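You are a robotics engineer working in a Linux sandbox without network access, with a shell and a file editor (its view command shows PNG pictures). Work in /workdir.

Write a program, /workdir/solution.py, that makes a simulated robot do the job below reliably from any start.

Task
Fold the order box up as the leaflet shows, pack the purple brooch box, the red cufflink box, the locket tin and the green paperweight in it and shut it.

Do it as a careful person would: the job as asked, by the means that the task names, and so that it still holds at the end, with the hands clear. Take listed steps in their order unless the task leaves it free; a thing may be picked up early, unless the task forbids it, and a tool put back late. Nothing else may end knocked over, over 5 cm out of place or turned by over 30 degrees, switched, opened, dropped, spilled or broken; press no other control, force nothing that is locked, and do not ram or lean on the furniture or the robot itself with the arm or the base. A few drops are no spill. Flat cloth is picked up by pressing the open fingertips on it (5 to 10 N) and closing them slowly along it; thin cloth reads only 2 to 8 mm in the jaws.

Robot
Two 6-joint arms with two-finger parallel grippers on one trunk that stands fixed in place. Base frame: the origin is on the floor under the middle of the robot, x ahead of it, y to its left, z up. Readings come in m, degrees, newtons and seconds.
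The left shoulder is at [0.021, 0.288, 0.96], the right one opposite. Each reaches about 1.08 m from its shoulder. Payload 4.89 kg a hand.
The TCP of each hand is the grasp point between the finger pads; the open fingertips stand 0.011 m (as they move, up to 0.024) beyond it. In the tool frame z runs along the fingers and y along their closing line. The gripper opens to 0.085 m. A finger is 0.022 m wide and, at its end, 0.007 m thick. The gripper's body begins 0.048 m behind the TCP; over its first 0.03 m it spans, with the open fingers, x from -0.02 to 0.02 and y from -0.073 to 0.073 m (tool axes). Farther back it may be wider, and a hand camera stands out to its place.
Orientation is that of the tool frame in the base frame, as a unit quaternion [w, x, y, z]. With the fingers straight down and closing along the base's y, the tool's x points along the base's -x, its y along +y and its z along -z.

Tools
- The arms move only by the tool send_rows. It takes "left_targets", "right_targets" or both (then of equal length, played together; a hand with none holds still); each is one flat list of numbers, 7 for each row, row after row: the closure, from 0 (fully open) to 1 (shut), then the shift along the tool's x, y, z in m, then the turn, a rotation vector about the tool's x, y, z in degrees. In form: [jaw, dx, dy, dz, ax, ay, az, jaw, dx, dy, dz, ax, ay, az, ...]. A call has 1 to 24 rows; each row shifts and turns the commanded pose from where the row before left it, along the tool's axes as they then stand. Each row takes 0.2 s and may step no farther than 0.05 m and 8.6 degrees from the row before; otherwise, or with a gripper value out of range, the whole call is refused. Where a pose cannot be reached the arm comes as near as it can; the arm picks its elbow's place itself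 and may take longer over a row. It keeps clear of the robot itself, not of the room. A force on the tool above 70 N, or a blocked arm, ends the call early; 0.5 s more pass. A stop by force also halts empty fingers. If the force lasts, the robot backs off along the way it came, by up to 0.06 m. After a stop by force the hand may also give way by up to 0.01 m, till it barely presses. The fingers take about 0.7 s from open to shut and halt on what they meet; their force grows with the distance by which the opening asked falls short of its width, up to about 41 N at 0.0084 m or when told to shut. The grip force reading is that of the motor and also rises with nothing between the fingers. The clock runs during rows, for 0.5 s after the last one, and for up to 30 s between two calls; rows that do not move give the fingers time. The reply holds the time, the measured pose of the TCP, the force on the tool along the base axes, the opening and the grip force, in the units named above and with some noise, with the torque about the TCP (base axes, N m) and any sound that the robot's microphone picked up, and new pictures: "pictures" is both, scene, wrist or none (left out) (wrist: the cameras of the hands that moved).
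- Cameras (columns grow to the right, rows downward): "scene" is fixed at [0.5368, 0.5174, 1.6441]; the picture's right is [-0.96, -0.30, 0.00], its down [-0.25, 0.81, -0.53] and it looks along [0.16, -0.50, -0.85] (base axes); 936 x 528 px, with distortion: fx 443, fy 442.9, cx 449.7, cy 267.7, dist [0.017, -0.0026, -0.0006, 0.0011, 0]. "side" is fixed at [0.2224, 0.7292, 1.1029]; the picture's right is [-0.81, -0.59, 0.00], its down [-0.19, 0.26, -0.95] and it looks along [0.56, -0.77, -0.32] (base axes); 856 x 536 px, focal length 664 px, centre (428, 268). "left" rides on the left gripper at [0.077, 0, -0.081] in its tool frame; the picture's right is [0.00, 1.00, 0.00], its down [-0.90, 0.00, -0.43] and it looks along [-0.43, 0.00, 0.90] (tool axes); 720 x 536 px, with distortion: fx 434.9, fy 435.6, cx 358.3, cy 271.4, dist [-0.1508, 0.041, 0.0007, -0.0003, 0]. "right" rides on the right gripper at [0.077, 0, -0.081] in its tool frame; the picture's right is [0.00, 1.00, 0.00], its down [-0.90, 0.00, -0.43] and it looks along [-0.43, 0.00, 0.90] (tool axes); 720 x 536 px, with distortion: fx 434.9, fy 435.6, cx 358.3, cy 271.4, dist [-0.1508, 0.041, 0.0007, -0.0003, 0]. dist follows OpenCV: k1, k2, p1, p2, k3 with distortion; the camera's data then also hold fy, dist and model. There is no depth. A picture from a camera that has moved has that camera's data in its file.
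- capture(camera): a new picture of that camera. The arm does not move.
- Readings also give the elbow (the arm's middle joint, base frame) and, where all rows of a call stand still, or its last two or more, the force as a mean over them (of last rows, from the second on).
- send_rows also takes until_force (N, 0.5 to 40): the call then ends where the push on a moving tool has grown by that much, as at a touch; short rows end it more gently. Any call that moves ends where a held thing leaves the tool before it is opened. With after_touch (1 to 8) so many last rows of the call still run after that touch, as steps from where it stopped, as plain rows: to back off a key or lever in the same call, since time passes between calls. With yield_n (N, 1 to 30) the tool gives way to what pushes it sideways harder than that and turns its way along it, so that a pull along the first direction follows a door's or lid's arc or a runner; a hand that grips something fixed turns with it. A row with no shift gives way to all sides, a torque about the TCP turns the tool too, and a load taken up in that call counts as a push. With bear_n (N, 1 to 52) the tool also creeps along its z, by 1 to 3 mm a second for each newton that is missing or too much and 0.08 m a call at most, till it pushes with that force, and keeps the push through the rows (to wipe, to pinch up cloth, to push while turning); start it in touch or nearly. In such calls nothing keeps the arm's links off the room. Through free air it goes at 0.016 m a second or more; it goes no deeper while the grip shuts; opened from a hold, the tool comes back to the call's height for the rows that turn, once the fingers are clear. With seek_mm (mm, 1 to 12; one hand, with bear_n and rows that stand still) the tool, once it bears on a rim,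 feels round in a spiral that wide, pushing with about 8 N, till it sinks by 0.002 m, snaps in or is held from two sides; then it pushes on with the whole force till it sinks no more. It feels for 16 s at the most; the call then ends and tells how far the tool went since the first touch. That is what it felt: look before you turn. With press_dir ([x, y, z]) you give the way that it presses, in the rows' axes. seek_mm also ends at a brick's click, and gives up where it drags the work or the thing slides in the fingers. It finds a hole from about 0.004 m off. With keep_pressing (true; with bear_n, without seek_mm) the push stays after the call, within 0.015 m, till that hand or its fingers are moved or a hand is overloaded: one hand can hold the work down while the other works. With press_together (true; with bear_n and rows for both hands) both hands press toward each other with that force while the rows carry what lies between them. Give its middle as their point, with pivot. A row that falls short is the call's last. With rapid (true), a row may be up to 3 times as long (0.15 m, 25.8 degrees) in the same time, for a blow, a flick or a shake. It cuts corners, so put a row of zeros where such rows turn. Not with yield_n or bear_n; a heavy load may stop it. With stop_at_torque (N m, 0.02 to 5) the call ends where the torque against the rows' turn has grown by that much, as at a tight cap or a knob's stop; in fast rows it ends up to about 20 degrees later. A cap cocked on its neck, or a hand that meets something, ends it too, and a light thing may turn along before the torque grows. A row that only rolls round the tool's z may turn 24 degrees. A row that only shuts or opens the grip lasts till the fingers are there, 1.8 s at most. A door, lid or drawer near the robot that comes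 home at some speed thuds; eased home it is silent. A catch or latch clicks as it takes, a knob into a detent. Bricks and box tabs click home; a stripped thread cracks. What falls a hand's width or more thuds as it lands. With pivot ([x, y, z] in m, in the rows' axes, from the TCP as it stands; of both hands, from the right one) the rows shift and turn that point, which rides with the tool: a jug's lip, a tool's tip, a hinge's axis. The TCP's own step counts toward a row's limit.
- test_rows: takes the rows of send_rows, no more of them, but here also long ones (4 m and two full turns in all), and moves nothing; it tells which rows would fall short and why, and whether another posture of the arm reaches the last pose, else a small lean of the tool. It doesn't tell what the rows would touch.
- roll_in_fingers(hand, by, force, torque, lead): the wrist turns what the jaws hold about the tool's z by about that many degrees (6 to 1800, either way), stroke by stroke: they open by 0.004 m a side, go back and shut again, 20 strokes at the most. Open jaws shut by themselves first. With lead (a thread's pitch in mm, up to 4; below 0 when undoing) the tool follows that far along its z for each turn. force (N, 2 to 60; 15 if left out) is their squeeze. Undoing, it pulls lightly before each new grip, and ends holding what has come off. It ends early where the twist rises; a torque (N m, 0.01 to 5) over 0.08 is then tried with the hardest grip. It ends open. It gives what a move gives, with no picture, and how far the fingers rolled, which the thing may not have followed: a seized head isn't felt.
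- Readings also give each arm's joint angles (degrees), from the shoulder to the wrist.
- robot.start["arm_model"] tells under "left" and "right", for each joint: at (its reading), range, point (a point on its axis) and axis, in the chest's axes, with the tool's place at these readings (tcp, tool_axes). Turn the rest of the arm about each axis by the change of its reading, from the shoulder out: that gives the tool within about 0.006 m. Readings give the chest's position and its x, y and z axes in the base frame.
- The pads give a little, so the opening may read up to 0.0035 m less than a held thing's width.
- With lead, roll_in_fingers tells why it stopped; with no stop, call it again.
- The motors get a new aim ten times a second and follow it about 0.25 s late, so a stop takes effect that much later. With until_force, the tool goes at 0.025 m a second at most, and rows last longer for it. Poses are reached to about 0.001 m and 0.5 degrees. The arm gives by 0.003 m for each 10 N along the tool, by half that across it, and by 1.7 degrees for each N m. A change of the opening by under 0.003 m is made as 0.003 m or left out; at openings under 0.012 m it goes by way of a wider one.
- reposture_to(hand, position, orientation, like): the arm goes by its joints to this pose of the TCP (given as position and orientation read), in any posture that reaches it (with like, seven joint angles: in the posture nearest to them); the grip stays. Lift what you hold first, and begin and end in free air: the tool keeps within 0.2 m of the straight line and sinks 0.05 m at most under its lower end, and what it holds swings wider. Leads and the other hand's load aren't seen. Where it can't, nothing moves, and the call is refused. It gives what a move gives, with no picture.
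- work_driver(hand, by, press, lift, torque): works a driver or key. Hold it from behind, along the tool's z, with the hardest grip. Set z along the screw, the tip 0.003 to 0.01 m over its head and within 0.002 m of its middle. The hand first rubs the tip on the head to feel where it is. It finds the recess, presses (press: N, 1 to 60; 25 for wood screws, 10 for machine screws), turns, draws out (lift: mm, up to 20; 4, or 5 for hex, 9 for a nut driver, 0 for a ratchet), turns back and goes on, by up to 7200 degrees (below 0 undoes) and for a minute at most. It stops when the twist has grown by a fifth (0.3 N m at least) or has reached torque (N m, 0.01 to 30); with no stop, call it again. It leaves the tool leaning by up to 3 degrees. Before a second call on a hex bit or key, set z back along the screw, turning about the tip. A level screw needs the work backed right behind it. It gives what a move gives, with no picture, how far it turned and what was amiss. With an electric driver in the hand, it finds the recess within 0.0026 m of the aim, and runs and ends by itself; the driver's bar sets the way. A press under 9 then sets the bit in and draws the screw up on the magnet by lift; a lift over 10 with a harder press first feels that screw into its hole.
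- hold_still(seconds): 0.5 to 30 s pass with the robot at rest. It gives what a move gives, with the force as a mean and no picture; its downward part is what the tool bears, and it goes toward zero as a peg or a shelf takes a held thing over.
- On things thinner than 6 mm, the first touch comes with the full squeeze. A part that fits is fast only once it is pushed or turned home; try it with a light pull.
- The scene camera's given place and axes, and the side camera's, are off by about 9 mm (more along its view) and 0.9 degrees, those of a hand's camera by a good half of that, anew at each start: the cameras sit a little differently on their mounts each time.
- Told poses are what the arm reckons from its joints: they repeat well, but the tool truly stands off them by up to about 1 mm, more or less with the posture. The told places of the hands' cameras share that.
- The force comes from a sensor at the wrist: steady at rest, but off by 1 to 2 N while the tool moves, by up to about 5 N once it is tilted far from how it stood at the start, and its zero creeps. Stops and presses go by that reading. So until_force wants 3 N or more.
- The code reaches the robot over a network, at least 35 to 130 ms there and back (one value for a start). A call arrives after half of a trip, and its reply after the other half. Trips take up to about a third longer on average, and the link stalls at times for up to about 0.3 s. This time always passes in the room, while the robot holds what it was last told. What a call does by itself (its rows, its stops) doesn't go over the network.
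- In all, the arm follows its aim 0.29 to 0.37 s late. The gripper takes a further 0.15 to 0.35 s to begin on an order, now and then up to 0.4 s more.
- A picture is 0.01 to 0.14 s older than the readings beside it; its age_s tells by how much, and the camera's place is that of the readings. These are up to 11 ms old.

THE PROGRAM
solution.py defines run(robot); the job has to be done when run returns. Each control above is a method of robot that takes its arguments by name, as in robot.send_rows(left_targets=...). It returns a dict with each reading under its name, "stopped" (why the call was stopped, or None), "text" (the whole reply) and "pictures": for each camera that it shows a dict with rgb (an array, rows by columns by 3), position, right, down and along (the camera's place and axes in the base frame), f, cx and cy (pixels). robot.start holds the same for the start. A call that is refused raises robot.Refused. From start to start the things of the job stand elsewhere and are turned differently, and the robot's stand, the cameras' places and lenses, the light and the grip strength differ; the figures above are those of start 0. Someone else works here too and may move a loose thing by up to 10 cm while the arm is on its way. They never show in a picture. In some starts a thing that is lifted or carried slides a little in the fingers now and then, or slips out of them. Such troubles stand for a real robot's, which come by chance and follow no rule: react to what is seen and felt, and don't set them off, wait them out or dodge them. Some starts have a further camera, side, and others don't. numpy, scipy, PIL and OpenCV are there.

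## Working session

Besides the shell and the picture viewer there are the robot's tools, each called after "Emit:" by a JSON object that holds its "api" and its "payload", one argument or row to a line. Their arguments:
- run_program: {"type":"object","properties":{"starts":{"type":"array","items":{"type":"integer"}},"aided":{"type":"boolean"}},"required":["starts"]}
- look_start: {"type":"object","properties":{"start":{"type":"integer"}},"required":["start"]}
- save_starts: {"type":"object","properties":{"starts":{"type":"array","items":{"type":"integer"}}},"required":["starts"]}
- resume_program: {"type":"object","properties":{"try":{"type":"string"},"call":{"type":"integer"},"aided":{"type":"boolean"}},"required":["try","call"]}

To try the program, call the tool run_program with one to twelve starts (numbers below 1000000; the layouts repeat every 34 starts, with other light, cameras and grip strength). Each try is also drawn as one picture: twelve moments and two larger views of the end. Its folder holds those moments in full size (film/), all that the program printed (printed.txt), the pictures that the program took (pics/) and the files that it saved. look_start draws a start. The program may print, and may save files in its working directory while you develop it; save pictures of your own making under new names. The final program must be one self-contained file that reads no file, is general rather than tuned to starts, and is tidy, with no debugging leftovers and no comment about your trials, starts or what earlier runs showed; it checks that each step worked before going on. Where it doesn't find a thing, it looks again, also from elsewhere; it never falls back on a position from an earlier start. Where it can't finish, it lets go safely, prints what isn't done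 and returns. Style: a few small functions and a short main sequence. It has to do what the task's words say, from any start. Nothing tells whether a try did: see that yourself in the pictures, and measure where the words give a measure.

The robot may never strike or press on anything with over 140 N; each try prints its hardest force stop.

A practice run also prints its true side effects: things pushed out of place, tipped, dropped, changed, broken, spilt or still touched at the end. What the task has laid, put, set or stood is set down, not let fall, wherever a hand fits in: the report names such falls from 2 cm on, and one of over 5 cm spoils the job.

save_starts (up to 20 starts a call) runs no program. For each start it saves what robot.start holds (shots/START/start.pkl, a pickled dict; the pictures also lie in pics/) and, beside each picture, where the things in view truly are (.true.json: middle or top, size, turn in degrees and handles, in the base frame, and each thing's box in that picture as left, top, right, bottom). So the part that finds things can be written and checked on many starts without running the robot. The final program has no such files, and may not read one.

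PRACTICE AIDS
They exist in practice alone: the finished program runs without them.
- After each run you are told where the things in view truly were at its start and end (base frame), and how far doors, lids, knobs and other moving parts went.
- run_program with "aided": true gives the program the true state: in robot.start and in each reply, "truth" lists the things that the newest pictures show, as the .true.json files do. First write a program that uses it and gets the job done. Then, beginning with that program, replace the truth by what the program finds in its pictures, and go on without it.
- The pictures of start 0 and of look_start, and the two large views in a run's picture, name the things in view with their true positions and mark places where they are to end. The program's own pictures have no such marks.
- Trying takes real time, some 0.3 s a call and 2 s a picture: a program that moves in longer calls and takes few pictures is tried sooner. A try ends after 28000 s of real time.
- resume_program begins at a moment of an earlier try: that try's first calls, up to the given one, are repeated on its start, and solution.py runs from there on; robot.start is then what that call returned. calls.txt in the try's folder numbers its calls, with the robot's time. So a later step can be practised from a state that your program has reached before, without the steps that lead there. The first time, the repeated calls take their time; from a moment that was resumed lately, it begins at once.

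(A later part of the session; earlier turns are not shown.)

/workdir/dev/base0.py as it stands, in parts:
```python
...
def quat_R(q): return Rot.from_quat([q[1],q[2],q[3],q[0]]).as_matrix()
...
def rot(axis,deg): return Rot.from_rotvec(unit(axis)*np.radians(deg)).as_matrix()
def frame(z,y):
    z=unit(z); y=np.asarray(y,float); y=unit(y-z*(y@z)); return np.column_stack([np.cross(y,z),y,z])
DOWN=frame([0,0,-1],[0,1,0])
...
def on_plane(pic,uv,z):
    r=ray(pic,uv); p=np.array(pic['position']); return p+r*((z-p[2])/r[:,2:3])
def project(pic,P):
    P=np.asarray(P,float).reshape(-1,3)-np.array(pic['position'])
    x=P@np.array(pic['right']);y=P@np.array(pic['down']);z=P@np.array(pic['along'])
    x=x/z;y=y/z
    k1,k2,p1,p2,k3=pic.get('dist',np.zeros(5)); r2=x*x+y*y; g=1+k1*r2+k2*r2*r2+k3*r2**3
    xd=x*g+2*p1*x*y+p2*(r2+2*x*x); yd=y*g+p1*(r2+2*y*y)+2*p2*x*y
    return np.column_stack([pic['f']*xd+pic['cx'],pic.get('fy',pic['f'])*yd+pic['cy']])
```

View /tmp/a.png

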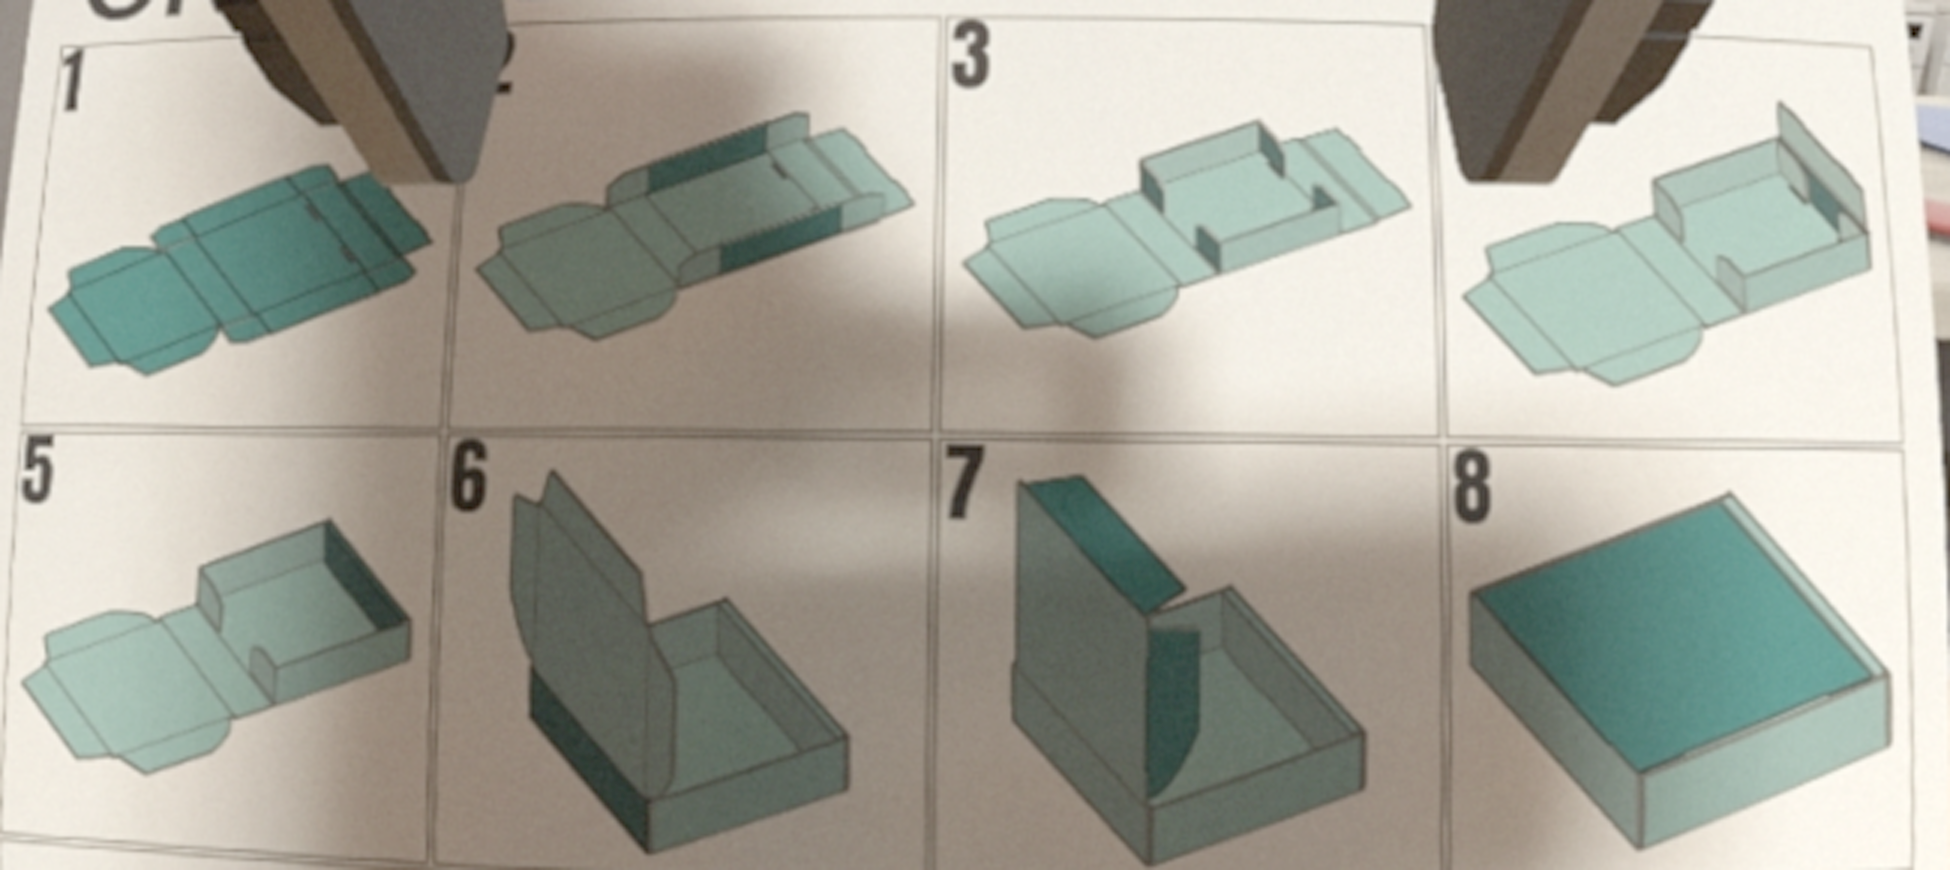

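View /tmp/b.png

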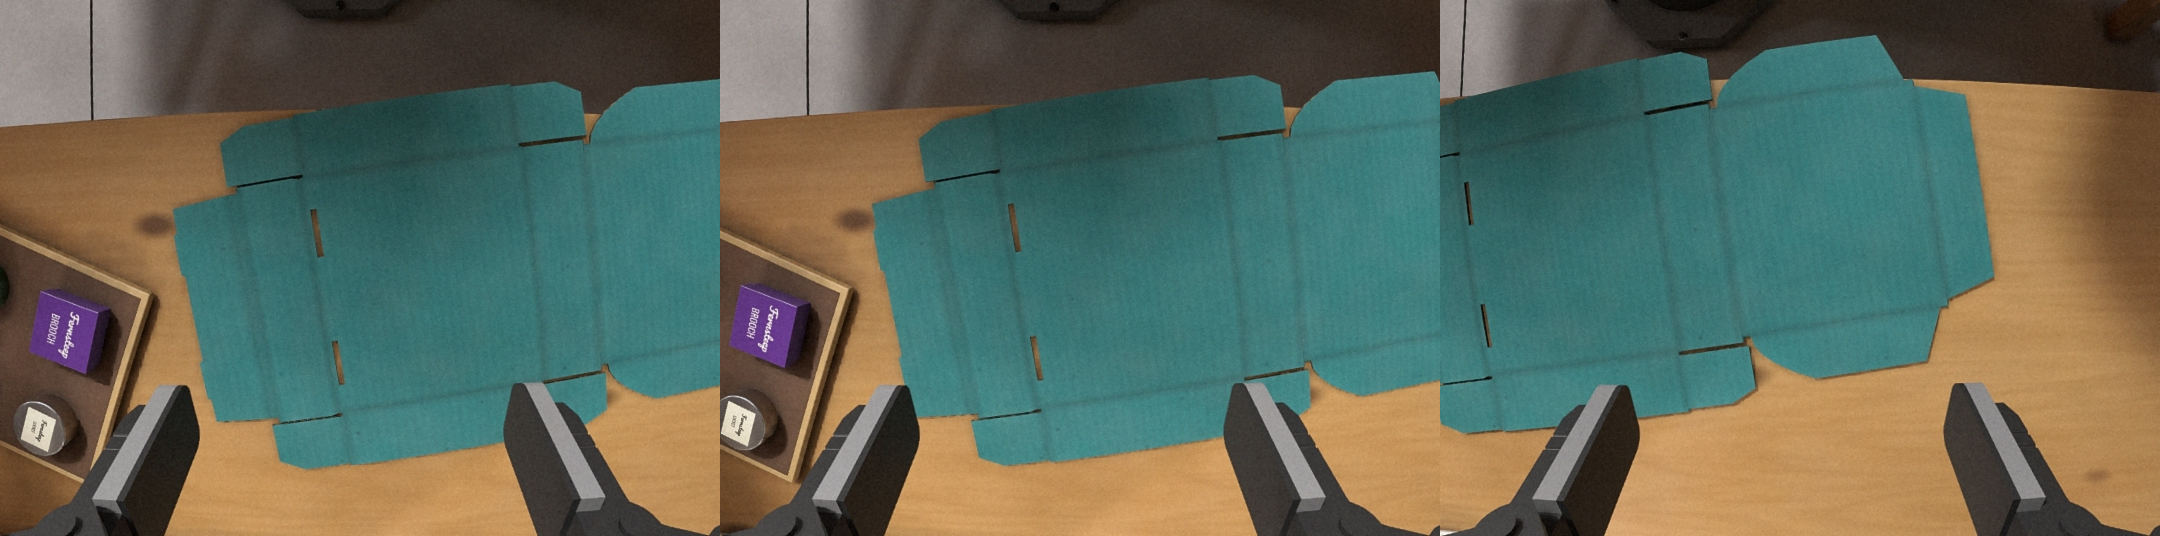

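```bash
cd /workdir/runs/003_start0; grep -a " err " printed.txt; cat > /workdir/dev/view.py <<'E'
import json,sys,glob,os
sys.path.insert(0,'/workdir/dev')
from base0 import *
def load(path):
    path=path.replace('.png','')
    p=json.load(open(path+'.json')); p['rgb']=cv2.imread(path+'.png')[:,:,::-1].copy()
    for k in('position','right','down','along'): p[k]=np.array(p[k])
    return p
def ortho(pic,c,yaw,z,ur=(-0.17,0.17),vr=(-0.22,0.37),res=0.0003,grid=True):
    # columns: v (box y), rows: u (box x)
    u=np.arange(ur[0],ur[1],res); v=np.arange(vr[0],vr[1],res)
    V,U=np.meshgrid(v,u); R=rot([0,0,1],yaw)
    P=np.stack([U,V,0*U],-1).reshape(-1,3)@R.T+[c[0],c[1],z]
    uv=project(pic,P).reshape(*U.shape,2).astype(np.float32)
    im=cv2.remap(pic['rgb'][:,:,::-1],uv[...,0],uv[...,1],cv2.INTER_CUBIC).copy()
    if grid:
        for k in range(int(np.ceil(vr[0]*100)),int(vr[1]*100)+1):
            x=int(round((k/100-vr[0])/res))
            for m in range(int(np.ceil(ur[0]*100)),int(ur[1]*100)+1):
                y=int(round((m/100-ur[0])/res)); cv2.circle(im,(x,y),1,(0,0,255) if k%5==0 or m%5==0 else (255,255,255),-1)
                if k==int(np.ceil(vr[0]*100)) and m%2==0: cv2.putText(im,str(m*10),(2,y+4),0,0.45,(0,255,255),1)
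            if k%2==0: cv2.putText(im,str(k*10),(x-12,12),0,0.45,(0,255,255),1)
    return im
E
python3 - <<'E'
import sys; sys.path.insert(0,'/workdir/dev')
from view import *
a=load('pics/018_left'); b=load('pics/022_left')
print(a['position'],b['position'])
cv2.imwrite('/tmp/a.png',ortho(a,[0.765,0.091],8.2,0.743,vr=(-0.21,0.17),ur=(-0.16,0.16),res=0.00025))
cv2.imwrite('/tmp/b.png',ortho(b,[0.765,0.091],8.2,0.743,vr=(0.0,0.38),ur=(-0.16,0.16),res=0.00025))
E
```

```text
right err [-0.0001 -0.0002  0.0007] None [-3.1, 52.0, 0.0, 38.4, 130.1, 88.1, -2.2]
right err [ 0.001   0.     -0.0014] None [-3.4, 46.7, 0.0, 63.4, 149.8, 87.6, -2.8]
right err [-0.0015  0.0004  0.0001] None [4.8, 56.3, 0.0, 30.6, 126.8, 93.4, 3.7]
right err [0.0005 0.     0.0001] None [4.9, 49.6, 0.0, 58.0, 147.4, 93.0, 3.6]
right err [-0.0019 -0.0036 -0.0036] None [11.8, 70.7, 0.0, 2.3, 112.2, 97.5, 9.0]
right err [0.     0.0003 0.0002] None [12.9, 55.3, 0.0, 47.0, 141.4, 98.4, 10.2]
right err [-0.0005  0.0003 -0.0009] None [-12.3, 5.5, 0.0, 98.1, 104.0, 89.8, -12.1]
left err [-0.0673  0.0344  0.003 ] None [17.3, 66.8, 0.0, 7.0, 56.3, 84.5, 16.5]
left err [-0.0607 -0.1177  0.0022] None [16.0, 66.7, 0.0, 7.4, 56.0, 84.6, 15.1]
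left err [-0.0141 -0.0587  0.0005] None [0.2, 68.0, 0.0, 4.6, 48.6, 89.6, 0.2]
left err [0.     0.0002 0.0005] None [-6.7, 19.5, 0.0, 113.6, 133.1, 90.4, -6.9]
left err [ 0.0002  0.0001 -0.0003] None [-6.9, 19.5, 0.0, 113.8, 133.5, 89.9, -7.1]
left err [ 0.0002  0.0001 -0.0002] None [-6.9, 19.5, 0.0, 113.8, 133.5, 89.9, -6.6]
left err [-0.0006 -0.0001 -0.0003] None [-6.8, 19.7, 0.0, 113.4, 132.7, 90.1, -6.9]
left err [0.0002 0.0001 0.0007] None [-6.8, 19.5, 0.0, 113.6, 133.2, 90.2, -6.8]
left err [ 0.0004  0.0001 -0.0001] None [-6.8, 19.6, 0.0, 113.7, 133.3, 90.2, -6.8]
[0.72   0.0345 1.0785] [0.7834 0.2812 1.0805]
```

View /tmp/a.png

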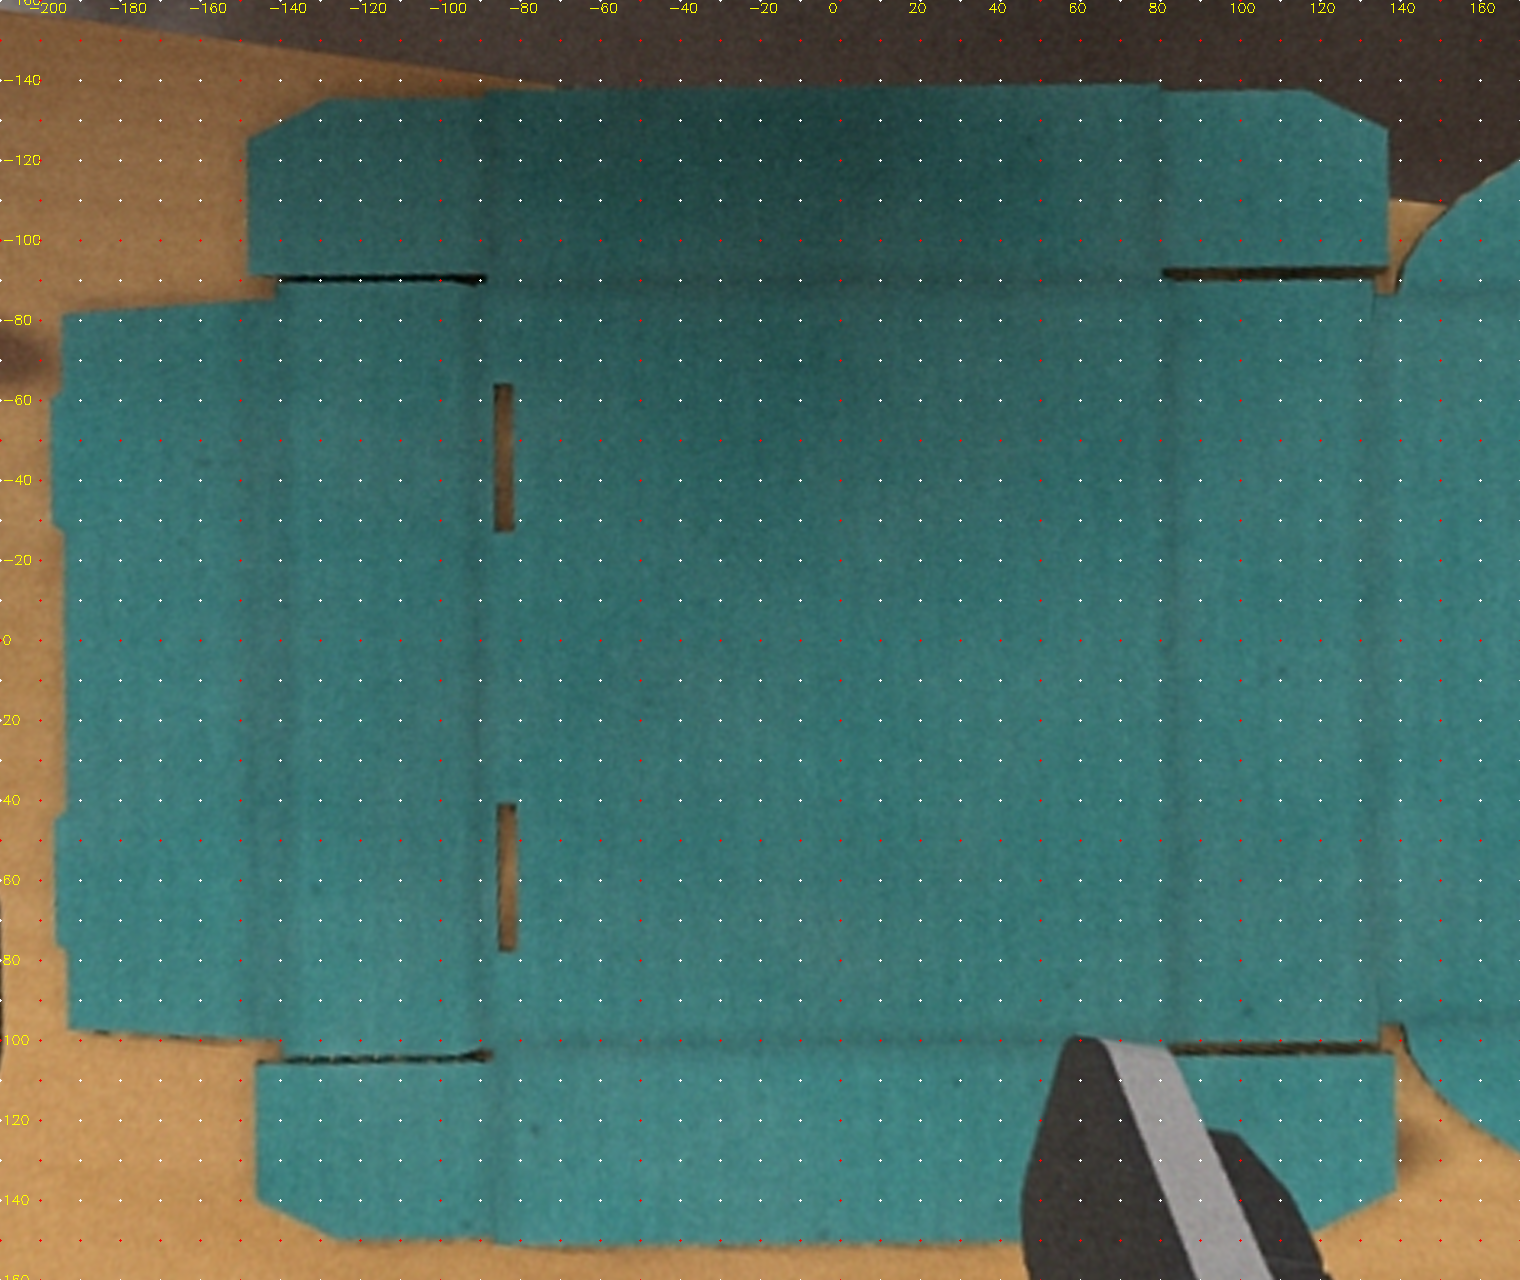

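View /tmp/b.png

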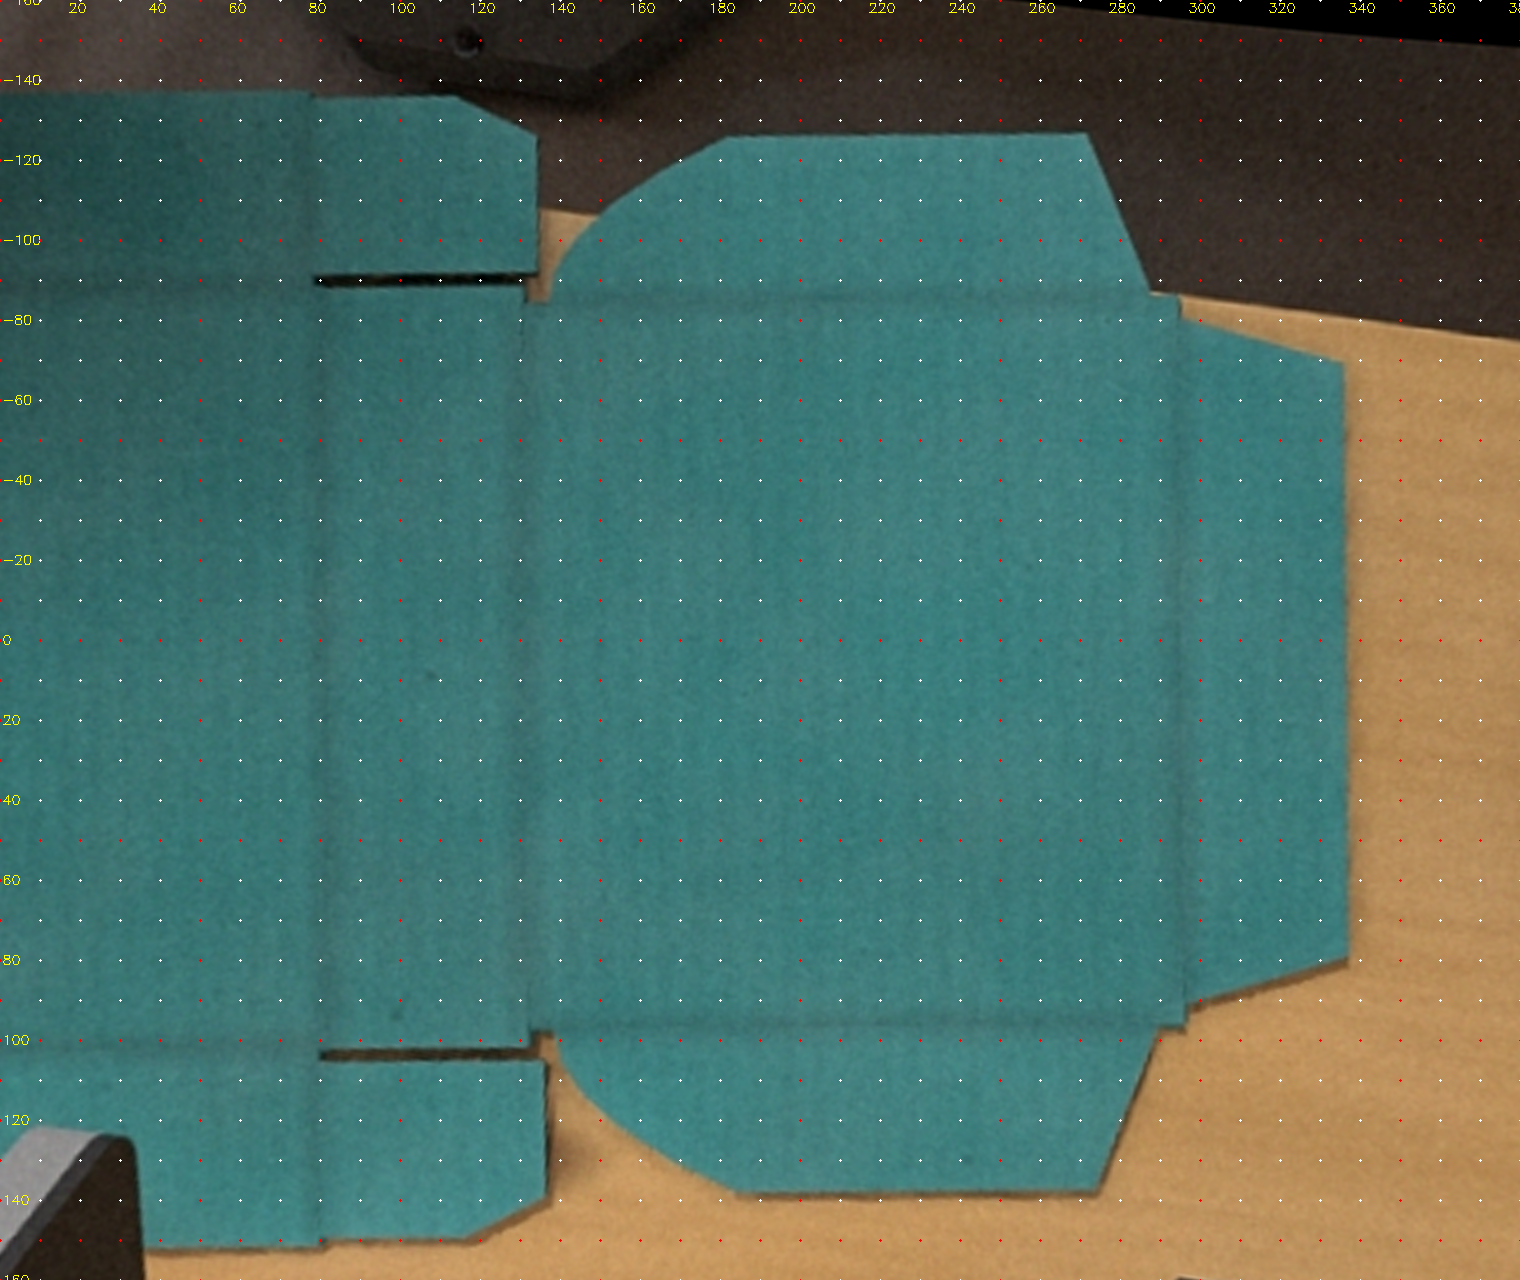

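```bash
cd /workdir/runs/003_start0/pics; python3 - <<'E'
import sys; sys.path.insert(0,'/workdir/dev')
from view import *
ims=[]
for n in('028','037','046'):
    p=load(n+'_side'); uv=project(p,[[0.6,0.35,0.9]])[0]; print(uv)
    x,y=uv.astype(int); im=p['rgb'][max(0,y-220):y+130,x-120:x+130,::-1]; im=(255*(im/255.)**0.5).astype(np.uint8)
    ims.append(cv2.resize(im,None,fx=2.5,fy=2.5,interpolation=cv2.INTER_CUBIC))
a=np.hstack(ims)
b=np.hstack([cv2.resize(cv2.imread(n+'_left.png'),(625,465)) for n in('029','038','047')])
cv2.imwrite('/tmp/a.png',np.vstack([a,b]))
E
```

```text
[330.63045704 292.3821244 ]
[330.63045704 292.3821244 ]
[330.63045704 292.3821244 ]
```

View /tmp/a.png

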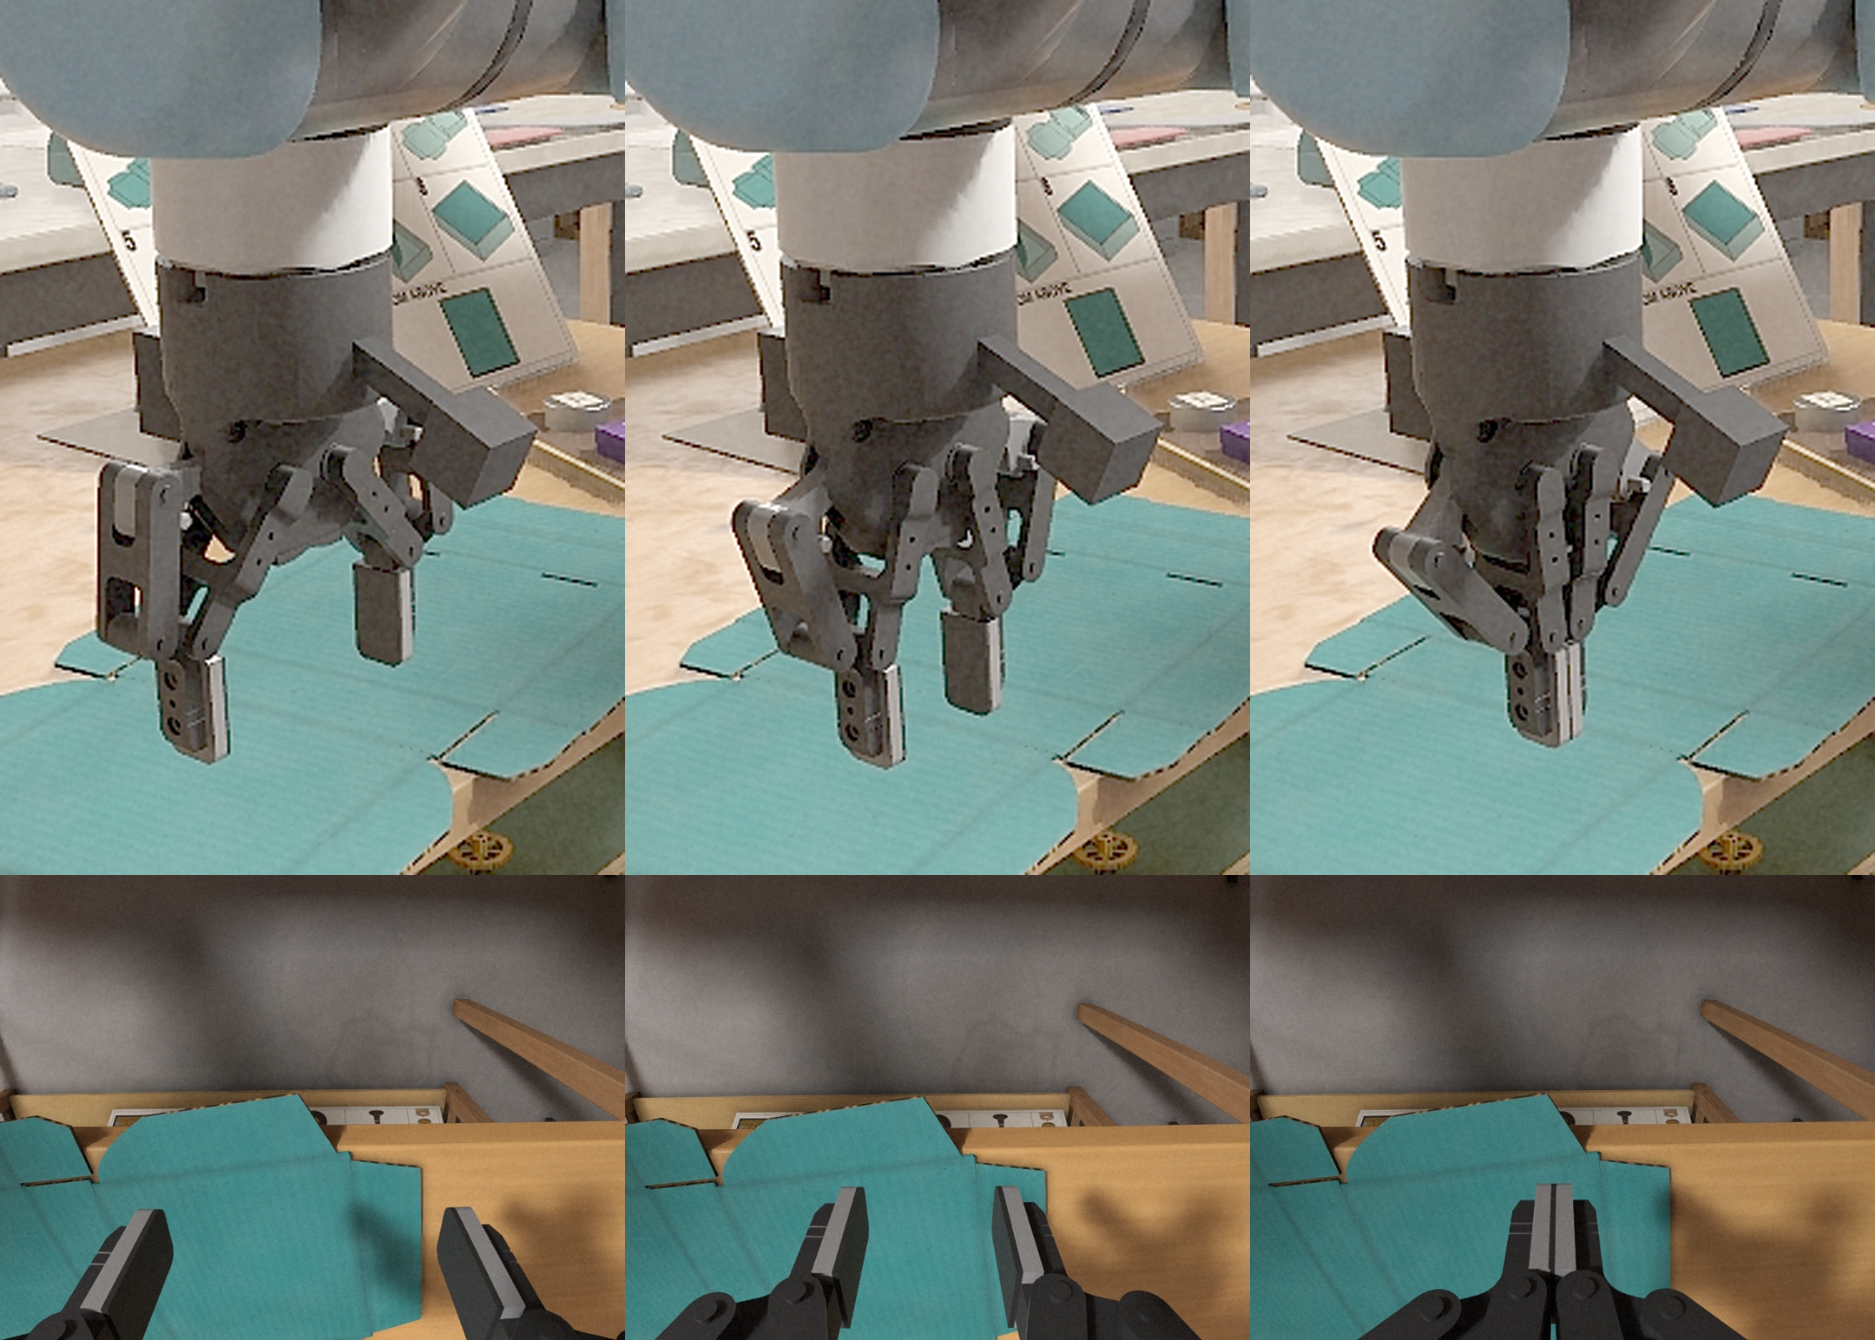

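```bash
cd /workdir/dev; cat > mv1.py <<'E'
HANDS=('left','right')
Z=np.array([0,0,1.])
def tip_len(gap): return 0.011-0.0437+np.sqrt(0.0572**2-(gap/2-0.0057)**2)
class Bot:
    def __init__(s,robot):
        s.r=robot; s.last=robot.start; s.truth={}; s.note(robot.start)
        s.cmd={h:s.pose(h) for h in HANDS}
        s.jaw={h:float(np.clip(1-s.last[h+'_finger_gap']/0.085,0,1)) for h in HANDS}
        for h in HANDS:
            if s.jaw[h]>0.97: s.jaw[h]=1.
    def note(s,r):
        if 'left_position' in r: s.last=r
        for t in r.get('truth') or []: s.truth[t['name'].replace('order box ','')]=t
        return r
    def pose(s,h): return np.array(s.last[h+'_position']),quat_R(s.last[h+'_orientation'])
    def force(s,h): return np.array(s.last[h+'_force'])
    def rows(s,h,way,step,turn=8.):
        p0,R0=s.cmd[h]; out=[]
        for w in way:
            p=np.array(w[0],float); R=R0 if w[1] is None else w[1]
            if len(w)>2 and w[2] is not None: s.jaw[h]=w[2]
            rv=Rot.from_matrix(R0.T@R).as_rotvec()
            n=int(max(1,np.ceil(np.linalg.norm(p-p0)/step-1e-6),np.ceil(np.degrees(np.linalg.norm(rv))/turn)))
            for i in range(n):
                out.append([s.jaw[h],*(R0.T@(p-np.array(s.cmd[h][0]))/n),*np.degrees(rv/n)]); R0=R0@Rot.from_rotvec(rv/n).as_matrix()
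            p0,R0=p,R; s.cmd[h]=(p,R)
        return out
    def move(s,step=0.04,tag='',**kw):
        rows={h:s.rows(h,kw.pop(h),step) for h in HANDS if h in kw}
        n=max(map(len,rows.values()))
        for h in rows: rows[h]+=[[s.jaw[h],0,0,0,0,0,0]]*(n-len(rows[h]))
        pics=kw.pop('pictures','none')
        for i in range(0,n,24):
            s.note(s.r.send_rows(**{h+'_targets':[float(x) for r in rows[h][i:i+24] for x in r] for h in rows},pictures=pics if i+24>=n else 'none',**kw))
            if s.last['stopped']: break
        for h in rows:
            p,R=s.pose(h)
            print('%6.1f'%s.last['clock'],tag,h,'p',np.round(p*1000,1),'err',np.round((p-s.cmd[h][0])*1000,1),'ang %.1f'%np.degrees(Rot.from_matrix(R.T@s.cmd[h][1]).magnitude()),'F',s.force(h),'gap',s.last[h+'_finger_gap'],s.last['stopped'] or '',s.extra())
            if s.last['stopped'] or 'bear_n' in kw or RESYNC: s.cmd[h]=(p,R)
        return s.last
    def extra(s):
        known=('clock','left_','right_','chest')
        return ' | '.join(l for l in s.last['text'].split('\n') if not l.startswith(known))[:300]
    def snap(s,cam='side',tag=''):
        r=s.r.capture(camera=cam); s.note(r)
        seen={t['name'].replace('order box ',''):t for t in r.get('truth') or []}
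        b=seen.get('order box')
        print('   SNAP',cam,tag,b and (b['centre'],b['yaw'],b['tilt']),{k:t['now'] for k,t in seen.items() if 'now' in t and abs(t['now'])>0.5})
        return r['pictures'][cam]
RESYNC=False
E
cat > ex2.py <<'E'
def run(robot):
    b=Bot(robot)
    c=np.array([0.765,0.091,0.74]); B=rot(Z,8.2)
    W=lambda u,v,z: c+B@np.array([u,v,z])/1000
    T=tip_len(0)
    # table touch
    b.move(right=[([0.68,-0.4,0.80],DOWN,1.)],left=[([0.55,0.25,0.95],DOWN,1.)])
    b.move(right=[([0.68,-0.4,0.775],DOWN,1.)])
    r=b.move(right=[([0.68,-0.4,0.755],DOWN,1.)],until_force=4,step=0.002); print(r['text'])
    b.move(right=[b.cmd['right']]*3,tag='zero')
    p=b.cmd['right'][0]
    for d in (1,2,3,4):
        b.move(right=[(p-Z*d/1000,DOWN)]*4,tag='press')
    b.move(right=[b.cmd['right']]*3,tag='zero')
    b.move(right=[b.cmd['right']]*3,tag='zero')
    b.move(left=[b.cmd['left']]*3,tag='zero'); print(b.force('right'))
    for d in (-1,-2,-10):
        b.move(right=[(p-Z*d/1000,DOWN)]*4,tag='lift')
    # hold
    Rr=frame(B@[0,0.5,-0.866],B@[0,1,0])
    b.move(right=[([0.68,-0.4,0.87],DOWN),(W(0,-40,100)-Rr[:,2]*T,Rr),(W(0,-40,20)-Rr[:,2]*T,Rr)])
    b.move(right=[(W(0,-40,-5)-Rr[:,2]*T,Rr)],until_force=5,step=0.002)
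    r=b.move(right=[b.cmd['right']]*3,bear_n=12,keep_pressing=True); print(r['text'])
    Rl=frame(B@[0.5,-0.3,-0.8],B@[0,1,0])
    def at(a,r=42,off=8):
        a=np.radians(a); return W(-95-r*np.cos(a)-off*np.sin(a),50,1.5+r*np.sin(a)-off*np.cos(a))
    Rl=frame(B@[0.9,0,-0.4],B@[0,1,0])
    P=lambda q:(q-Rl[:,2]*T,Rl)
    b.move(left=[P(W(-190,55,80)),P(W(-190,55,-25)),P(W(-137,55,-25))])
    b.snap()
    print(b.force('right'))
    b.move(left=[P(W(-137,55,0))],step=0.005);b.snap()
    b.move(left=[P(W(-130,55,15))],step=0.005);b.snap()
    b.move(left=[P(W(-190,55,15))],step=0.01);b.snap()
    b.move(left=[P(W(-190,55,-5)),P(W(-140,55,0)),P(W(-115,55,30))],step=0.01);b.snap()
    b.move(left=[P(W(-190,55,20))],step=0.01);b.snap()
    b.move(left=[P(W(-140,55,5)),P(W(-115,55,25)),P(W(-100,55,35))],step=0.01);b.snap()
    b.move(left=[P(W(-170,55,30))],step=0.01);b.snap()
    b.move(left=[P(W(-140,55,15)),P(W(-115,55,25)),P(W(-85,55,35))],step=0.01);b.snap()
    b.move(left=[P(W(-170,55,35))],step=0.01);b.snap()
    b.move(left=[P(W(-115,55,25)),P(W(-85,55,40)),P(W(-65,55,35))],step=0.01);b.snap()
    b.move(left=[P(W(-75,55,65)),P(W(-170,55,65))],step=0.01);b.snap()
    robot.hold_still(seconds=10);b.snap()
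E
cat base0.py mv1.py ex2.py > ../solution.py
```

```text
(no output)
```

Emit:
{"api": "run_program", "payload": {
  "starts": [0],
  "aided": true
}}

```text
start 0: the program ran to its end; ended at 74 s after 43 calls; force stops 0; side effects: order box is still touched; picture: runs/004_start0/film.png
truly, at the start (base frame, m): order box middle [0.765, 0.091, 0.741], turned 8.0 degrees; purple brooch box middle [0.797, -0.194, 0.762], turned -19.0 degrees; order box inside top [0.765, 0.092, 0.743], turned 8.0 degrees; red cufflink box middle [0.844, -0.312, 0.762], turned -29.0 degrees; locket tin middle [0.88, -0.229, 0.761], turned -23.0 degrees; green paperweight middle [0.762, -0.276, 0.762], turned -23.0 degrees; order box left back ear middle [0.631, 0.183, 0.741], turned to 0.0 degrees (shut 90.0, open 0.0); order box left side middle [0.647, 0.074, 0.741], turned to 0.0 degrees (shut 90.0, open 0.0); order box left lid wing middle [0.625, 0.293, 0.741], turned to 0.0 degrees (shut 90.0, open 0.0); order box back wall middle [0.749, 0.201, 0.741], turned to -0.0 degrees (shut 90.0, open 0.0); order box left front ear middle [0.663, -0.038, 0.741], turned to -0.0 degrees (shut 90.0, open 0.0); order box lid middle [0.734, 0.306, 0.741], turned to 0.0 degrees (shut 90.0, open 0.0); order box front wall middle [0.781, -0.019, 0.741], turned to -0.0 degrees (shut 90.0, open 0.0); order box wall top middle [0.785, -0.047, 0.741], turned to -0.0 degrees (shut 90.0, open 0.0); order box inner wall middle [0.789, -0.074, 0.741], turned to -0.0 degrees (shut 90.0, open 0.0); order box right back ear middle [0.867, 0.217, 0.741], turned to 0.0 degrees (shut 90.0, open 0.0)
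truly, at the end (base frame, m): order box middle [0.778, 0.094, 0.741], turned 4.0 degrees; purple brooch box middle [0.797, -0.194, 0.762], turned -19.0 degrees; order box inside top [0.778, 0.096, 0.743], turned 4.0 degrees; red cufflink box middle [0.844, -0.312, 0.762], turned -29.0 degrees; locket tin middle [0.88, -0.229, 0.761], turned -23.0 degrees; green paperweight middle [0.762, -0.276, 0.762], turned -23.0 degrees; order box front wall middle [0.785, -0.017, 0.742], turned to 0.4 degrees (shut 90.0, open 0.0); order box wall top middle [0.786, -0.045, 0.742], turned to -0.0 degrees (shut 90.0, open 0.0); order box inner wall middle [0.788, -0.072, 0.742], turned to -0.0 degrees (shut 90.0, open 0.0); order box left side middle [0.66, 0.087, 0.747], turned to 12.0 degrees (shut 90.0, open 0.0); order box left front ear middle [0.667, -0.025, 0.747], turned to 0.0 degrees (shut 90.0, open 0.0); order box left back ear middle [0.653, 0.197, 0.747], turned to 0.0 degrees (shut 90.0, open 0.0); order box right side middle [0.897, 0.101, 0.742], turned to 0.2 degrees (shut 90.0, open 0.0); order box right front ear middle [0.904, -0.011, 0.742], turned to 1.1 degrees (shut 90.0, open 0.0); order box back wall middle [0.771, 0.205, 0.741], turned to 0.0 degrees (shut 90.0, open 0.0); order box right back ear middle [0.89, 0.212, 0.742], turned to 0.1 degrees (shut 90.0, open 0.0)
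truly, parts that move: order box left back ear turns from 90 (shut) to 0 (open) degrees: 0 at the start, 0 to 0 on the way, 0 at the end; order box left side turns from 90 (shut) to 0 (open) degrees: 0 at the start, 0 to 31 on the way, 12 at the end; order box left lid wing turns from 90 (shut) to 0 (open) degrees: 0 at the start, 0 to 0 on the way, 0 at the end; order box back wall turns from 90 (shut) to 0 (open) degrees: -0 at the start, -1.5 to 0.6 on the way, 0 at the end; order box left front ear turns from 90 (shut) to 0 (open) degrees: -0 at the start, -0 to -0 on the way, 0 at the end; order box lid turns from 90 (shut) to 0 (open) degrees: 0 at the start, 0 to 0 on the way, 0 at the end; order box front wall turns from 90 (shut) to 0 (open) degrees: -0 at the start, -0 to 2 on the way, 0.4 at the end; order box wall top turns from 90 (shut) to 0 (open) degrees: -0 at the start, -0 to -0 on the way, -0 at the end
e tool's z of: [190.0, -150.0]
   SNAP side  ([0.766, 0.093, 0.744], 8.0, 2) {'front wall': 2.0, 'left side': 31.0, 'right front ear': 1.9, 'back wall': -1.5}
  39.2  left p [546.6 114.5 765.6] err [-0.6 -0.7  0.8] ang 0.2 F [-1.1 -3.8  1. ] gap 0.0  left joints allow a turn about the tool's z of: [190.0, -150.0]
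   SNAP side  ([0.766, 0.093, 0.741], 8.0, 0) {'front wall': 1.0, 'left side': 10.1, 'right front ear': 1.3, 'back wall': 0.6}
  42.5  left p [621.5 125.1 779.8] err [ 0.1 -0.8 -0. ] ang 0.2 F [-1.2 -4.   0.8] gap 0.0  left joints allow a turn about the tool's z of: [190.0, -150.0]
   SNAP side  ([0.778, 0.094, 0.741], 4.0, 0) {'left side': 11.1, 'right front ear': 1.1}
  44.9  left p [547.1 114.7 770.7] err [-0.1 -0.5  0.9] ang 0.1 F [-1.1 -4.5  0.6] gap 0.0  left joints allow a turn about the tool's z of: [190.0, -150.0]
   SNAP side  ([0.778, 0.094, 0.741], 4.0, 0) {'left side': 11.1, 'right front ear': 1.1}
  48.2  left p [635.2 126.8 785.5] err [-1.1 -1.2  0.7] ang 0.2 F [-1.5 -3.9  0.6] gap 0.0  left joints allow a turn about the tool's z of: [190.0, -160.0]
   SNAP side  ([0.778, 0.094, 0.741], 4.0, 0) {'left side': 12.0, 'right front ear': 1.1}
  50.7  left p [566.7 117.5 780.8] err [-0.3 -0.5  1. ] ang 0.1 F [-1.6 -3.9  0.7] gap 0.0  left joints allow a turn about the tool's z of: [190.0, -150.0]
   SNAP side  ([0.778, 0.094, 0.741], 4.0, 0) {'left side': 12.0, 'right front ear': 1.1}
  53.7  left p [650.7 129.6 785. ] err [-0.4 -0.6  0.2] ang 0.2 F [-1.9 -4.1  0.7] gap 0.0  left joints allow a turn about the tool's z of: [190.0, -160.0]
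   SNAP side  ([0.778, 0.094, 0.741], 4.0, 0) {'left side': 12.0, 'right front ear': 1.1}
  56.4  left p [567.1 117.2 785.9] err [ 0.1 -0.8  1.1] ang 0.1 F [-1.3 -3.8  0.6] gap 0.0  left joints allow a turn about the tool's z of: [190.0, -150.0]
   SNAP side  ([0.778, 0.094, 0.741], 4.0, 0) {'left side': 12.0, 'right front ear': 1.1}
  59.9  left p [671.2 132.1 785.1] err [ 0.3 -0.9  0.3] ang 0.2 F [-1.6 -4.2  0.7] gap 0.0  left joints allow a turn about the tool's z of: [190.0, -160.0]
   SNAP side  ([0.778, 0.094, 0.741], 4.0, 0) {'left side': 12.0, 'right front ear': 1.1}
  63.5  left p [567.6 117.7 815.3] err [ 0.6 -0.3  0.5] ang 0.1 F [-1.4 -4.6  0.9] gap 0.0  left joints allow a turn about the tool's z of: [190.0, -150.0]
   SNAP side  ([0.778, 0.094, 0.741], 4.0, 0) {'left side': 12.0, 'right front ear': 1.1}
   SNAP side  ([0.778, 0.094, 0.741], 4.0, 0) {'left side': 12.0, 'right front ear': 1.1}
```

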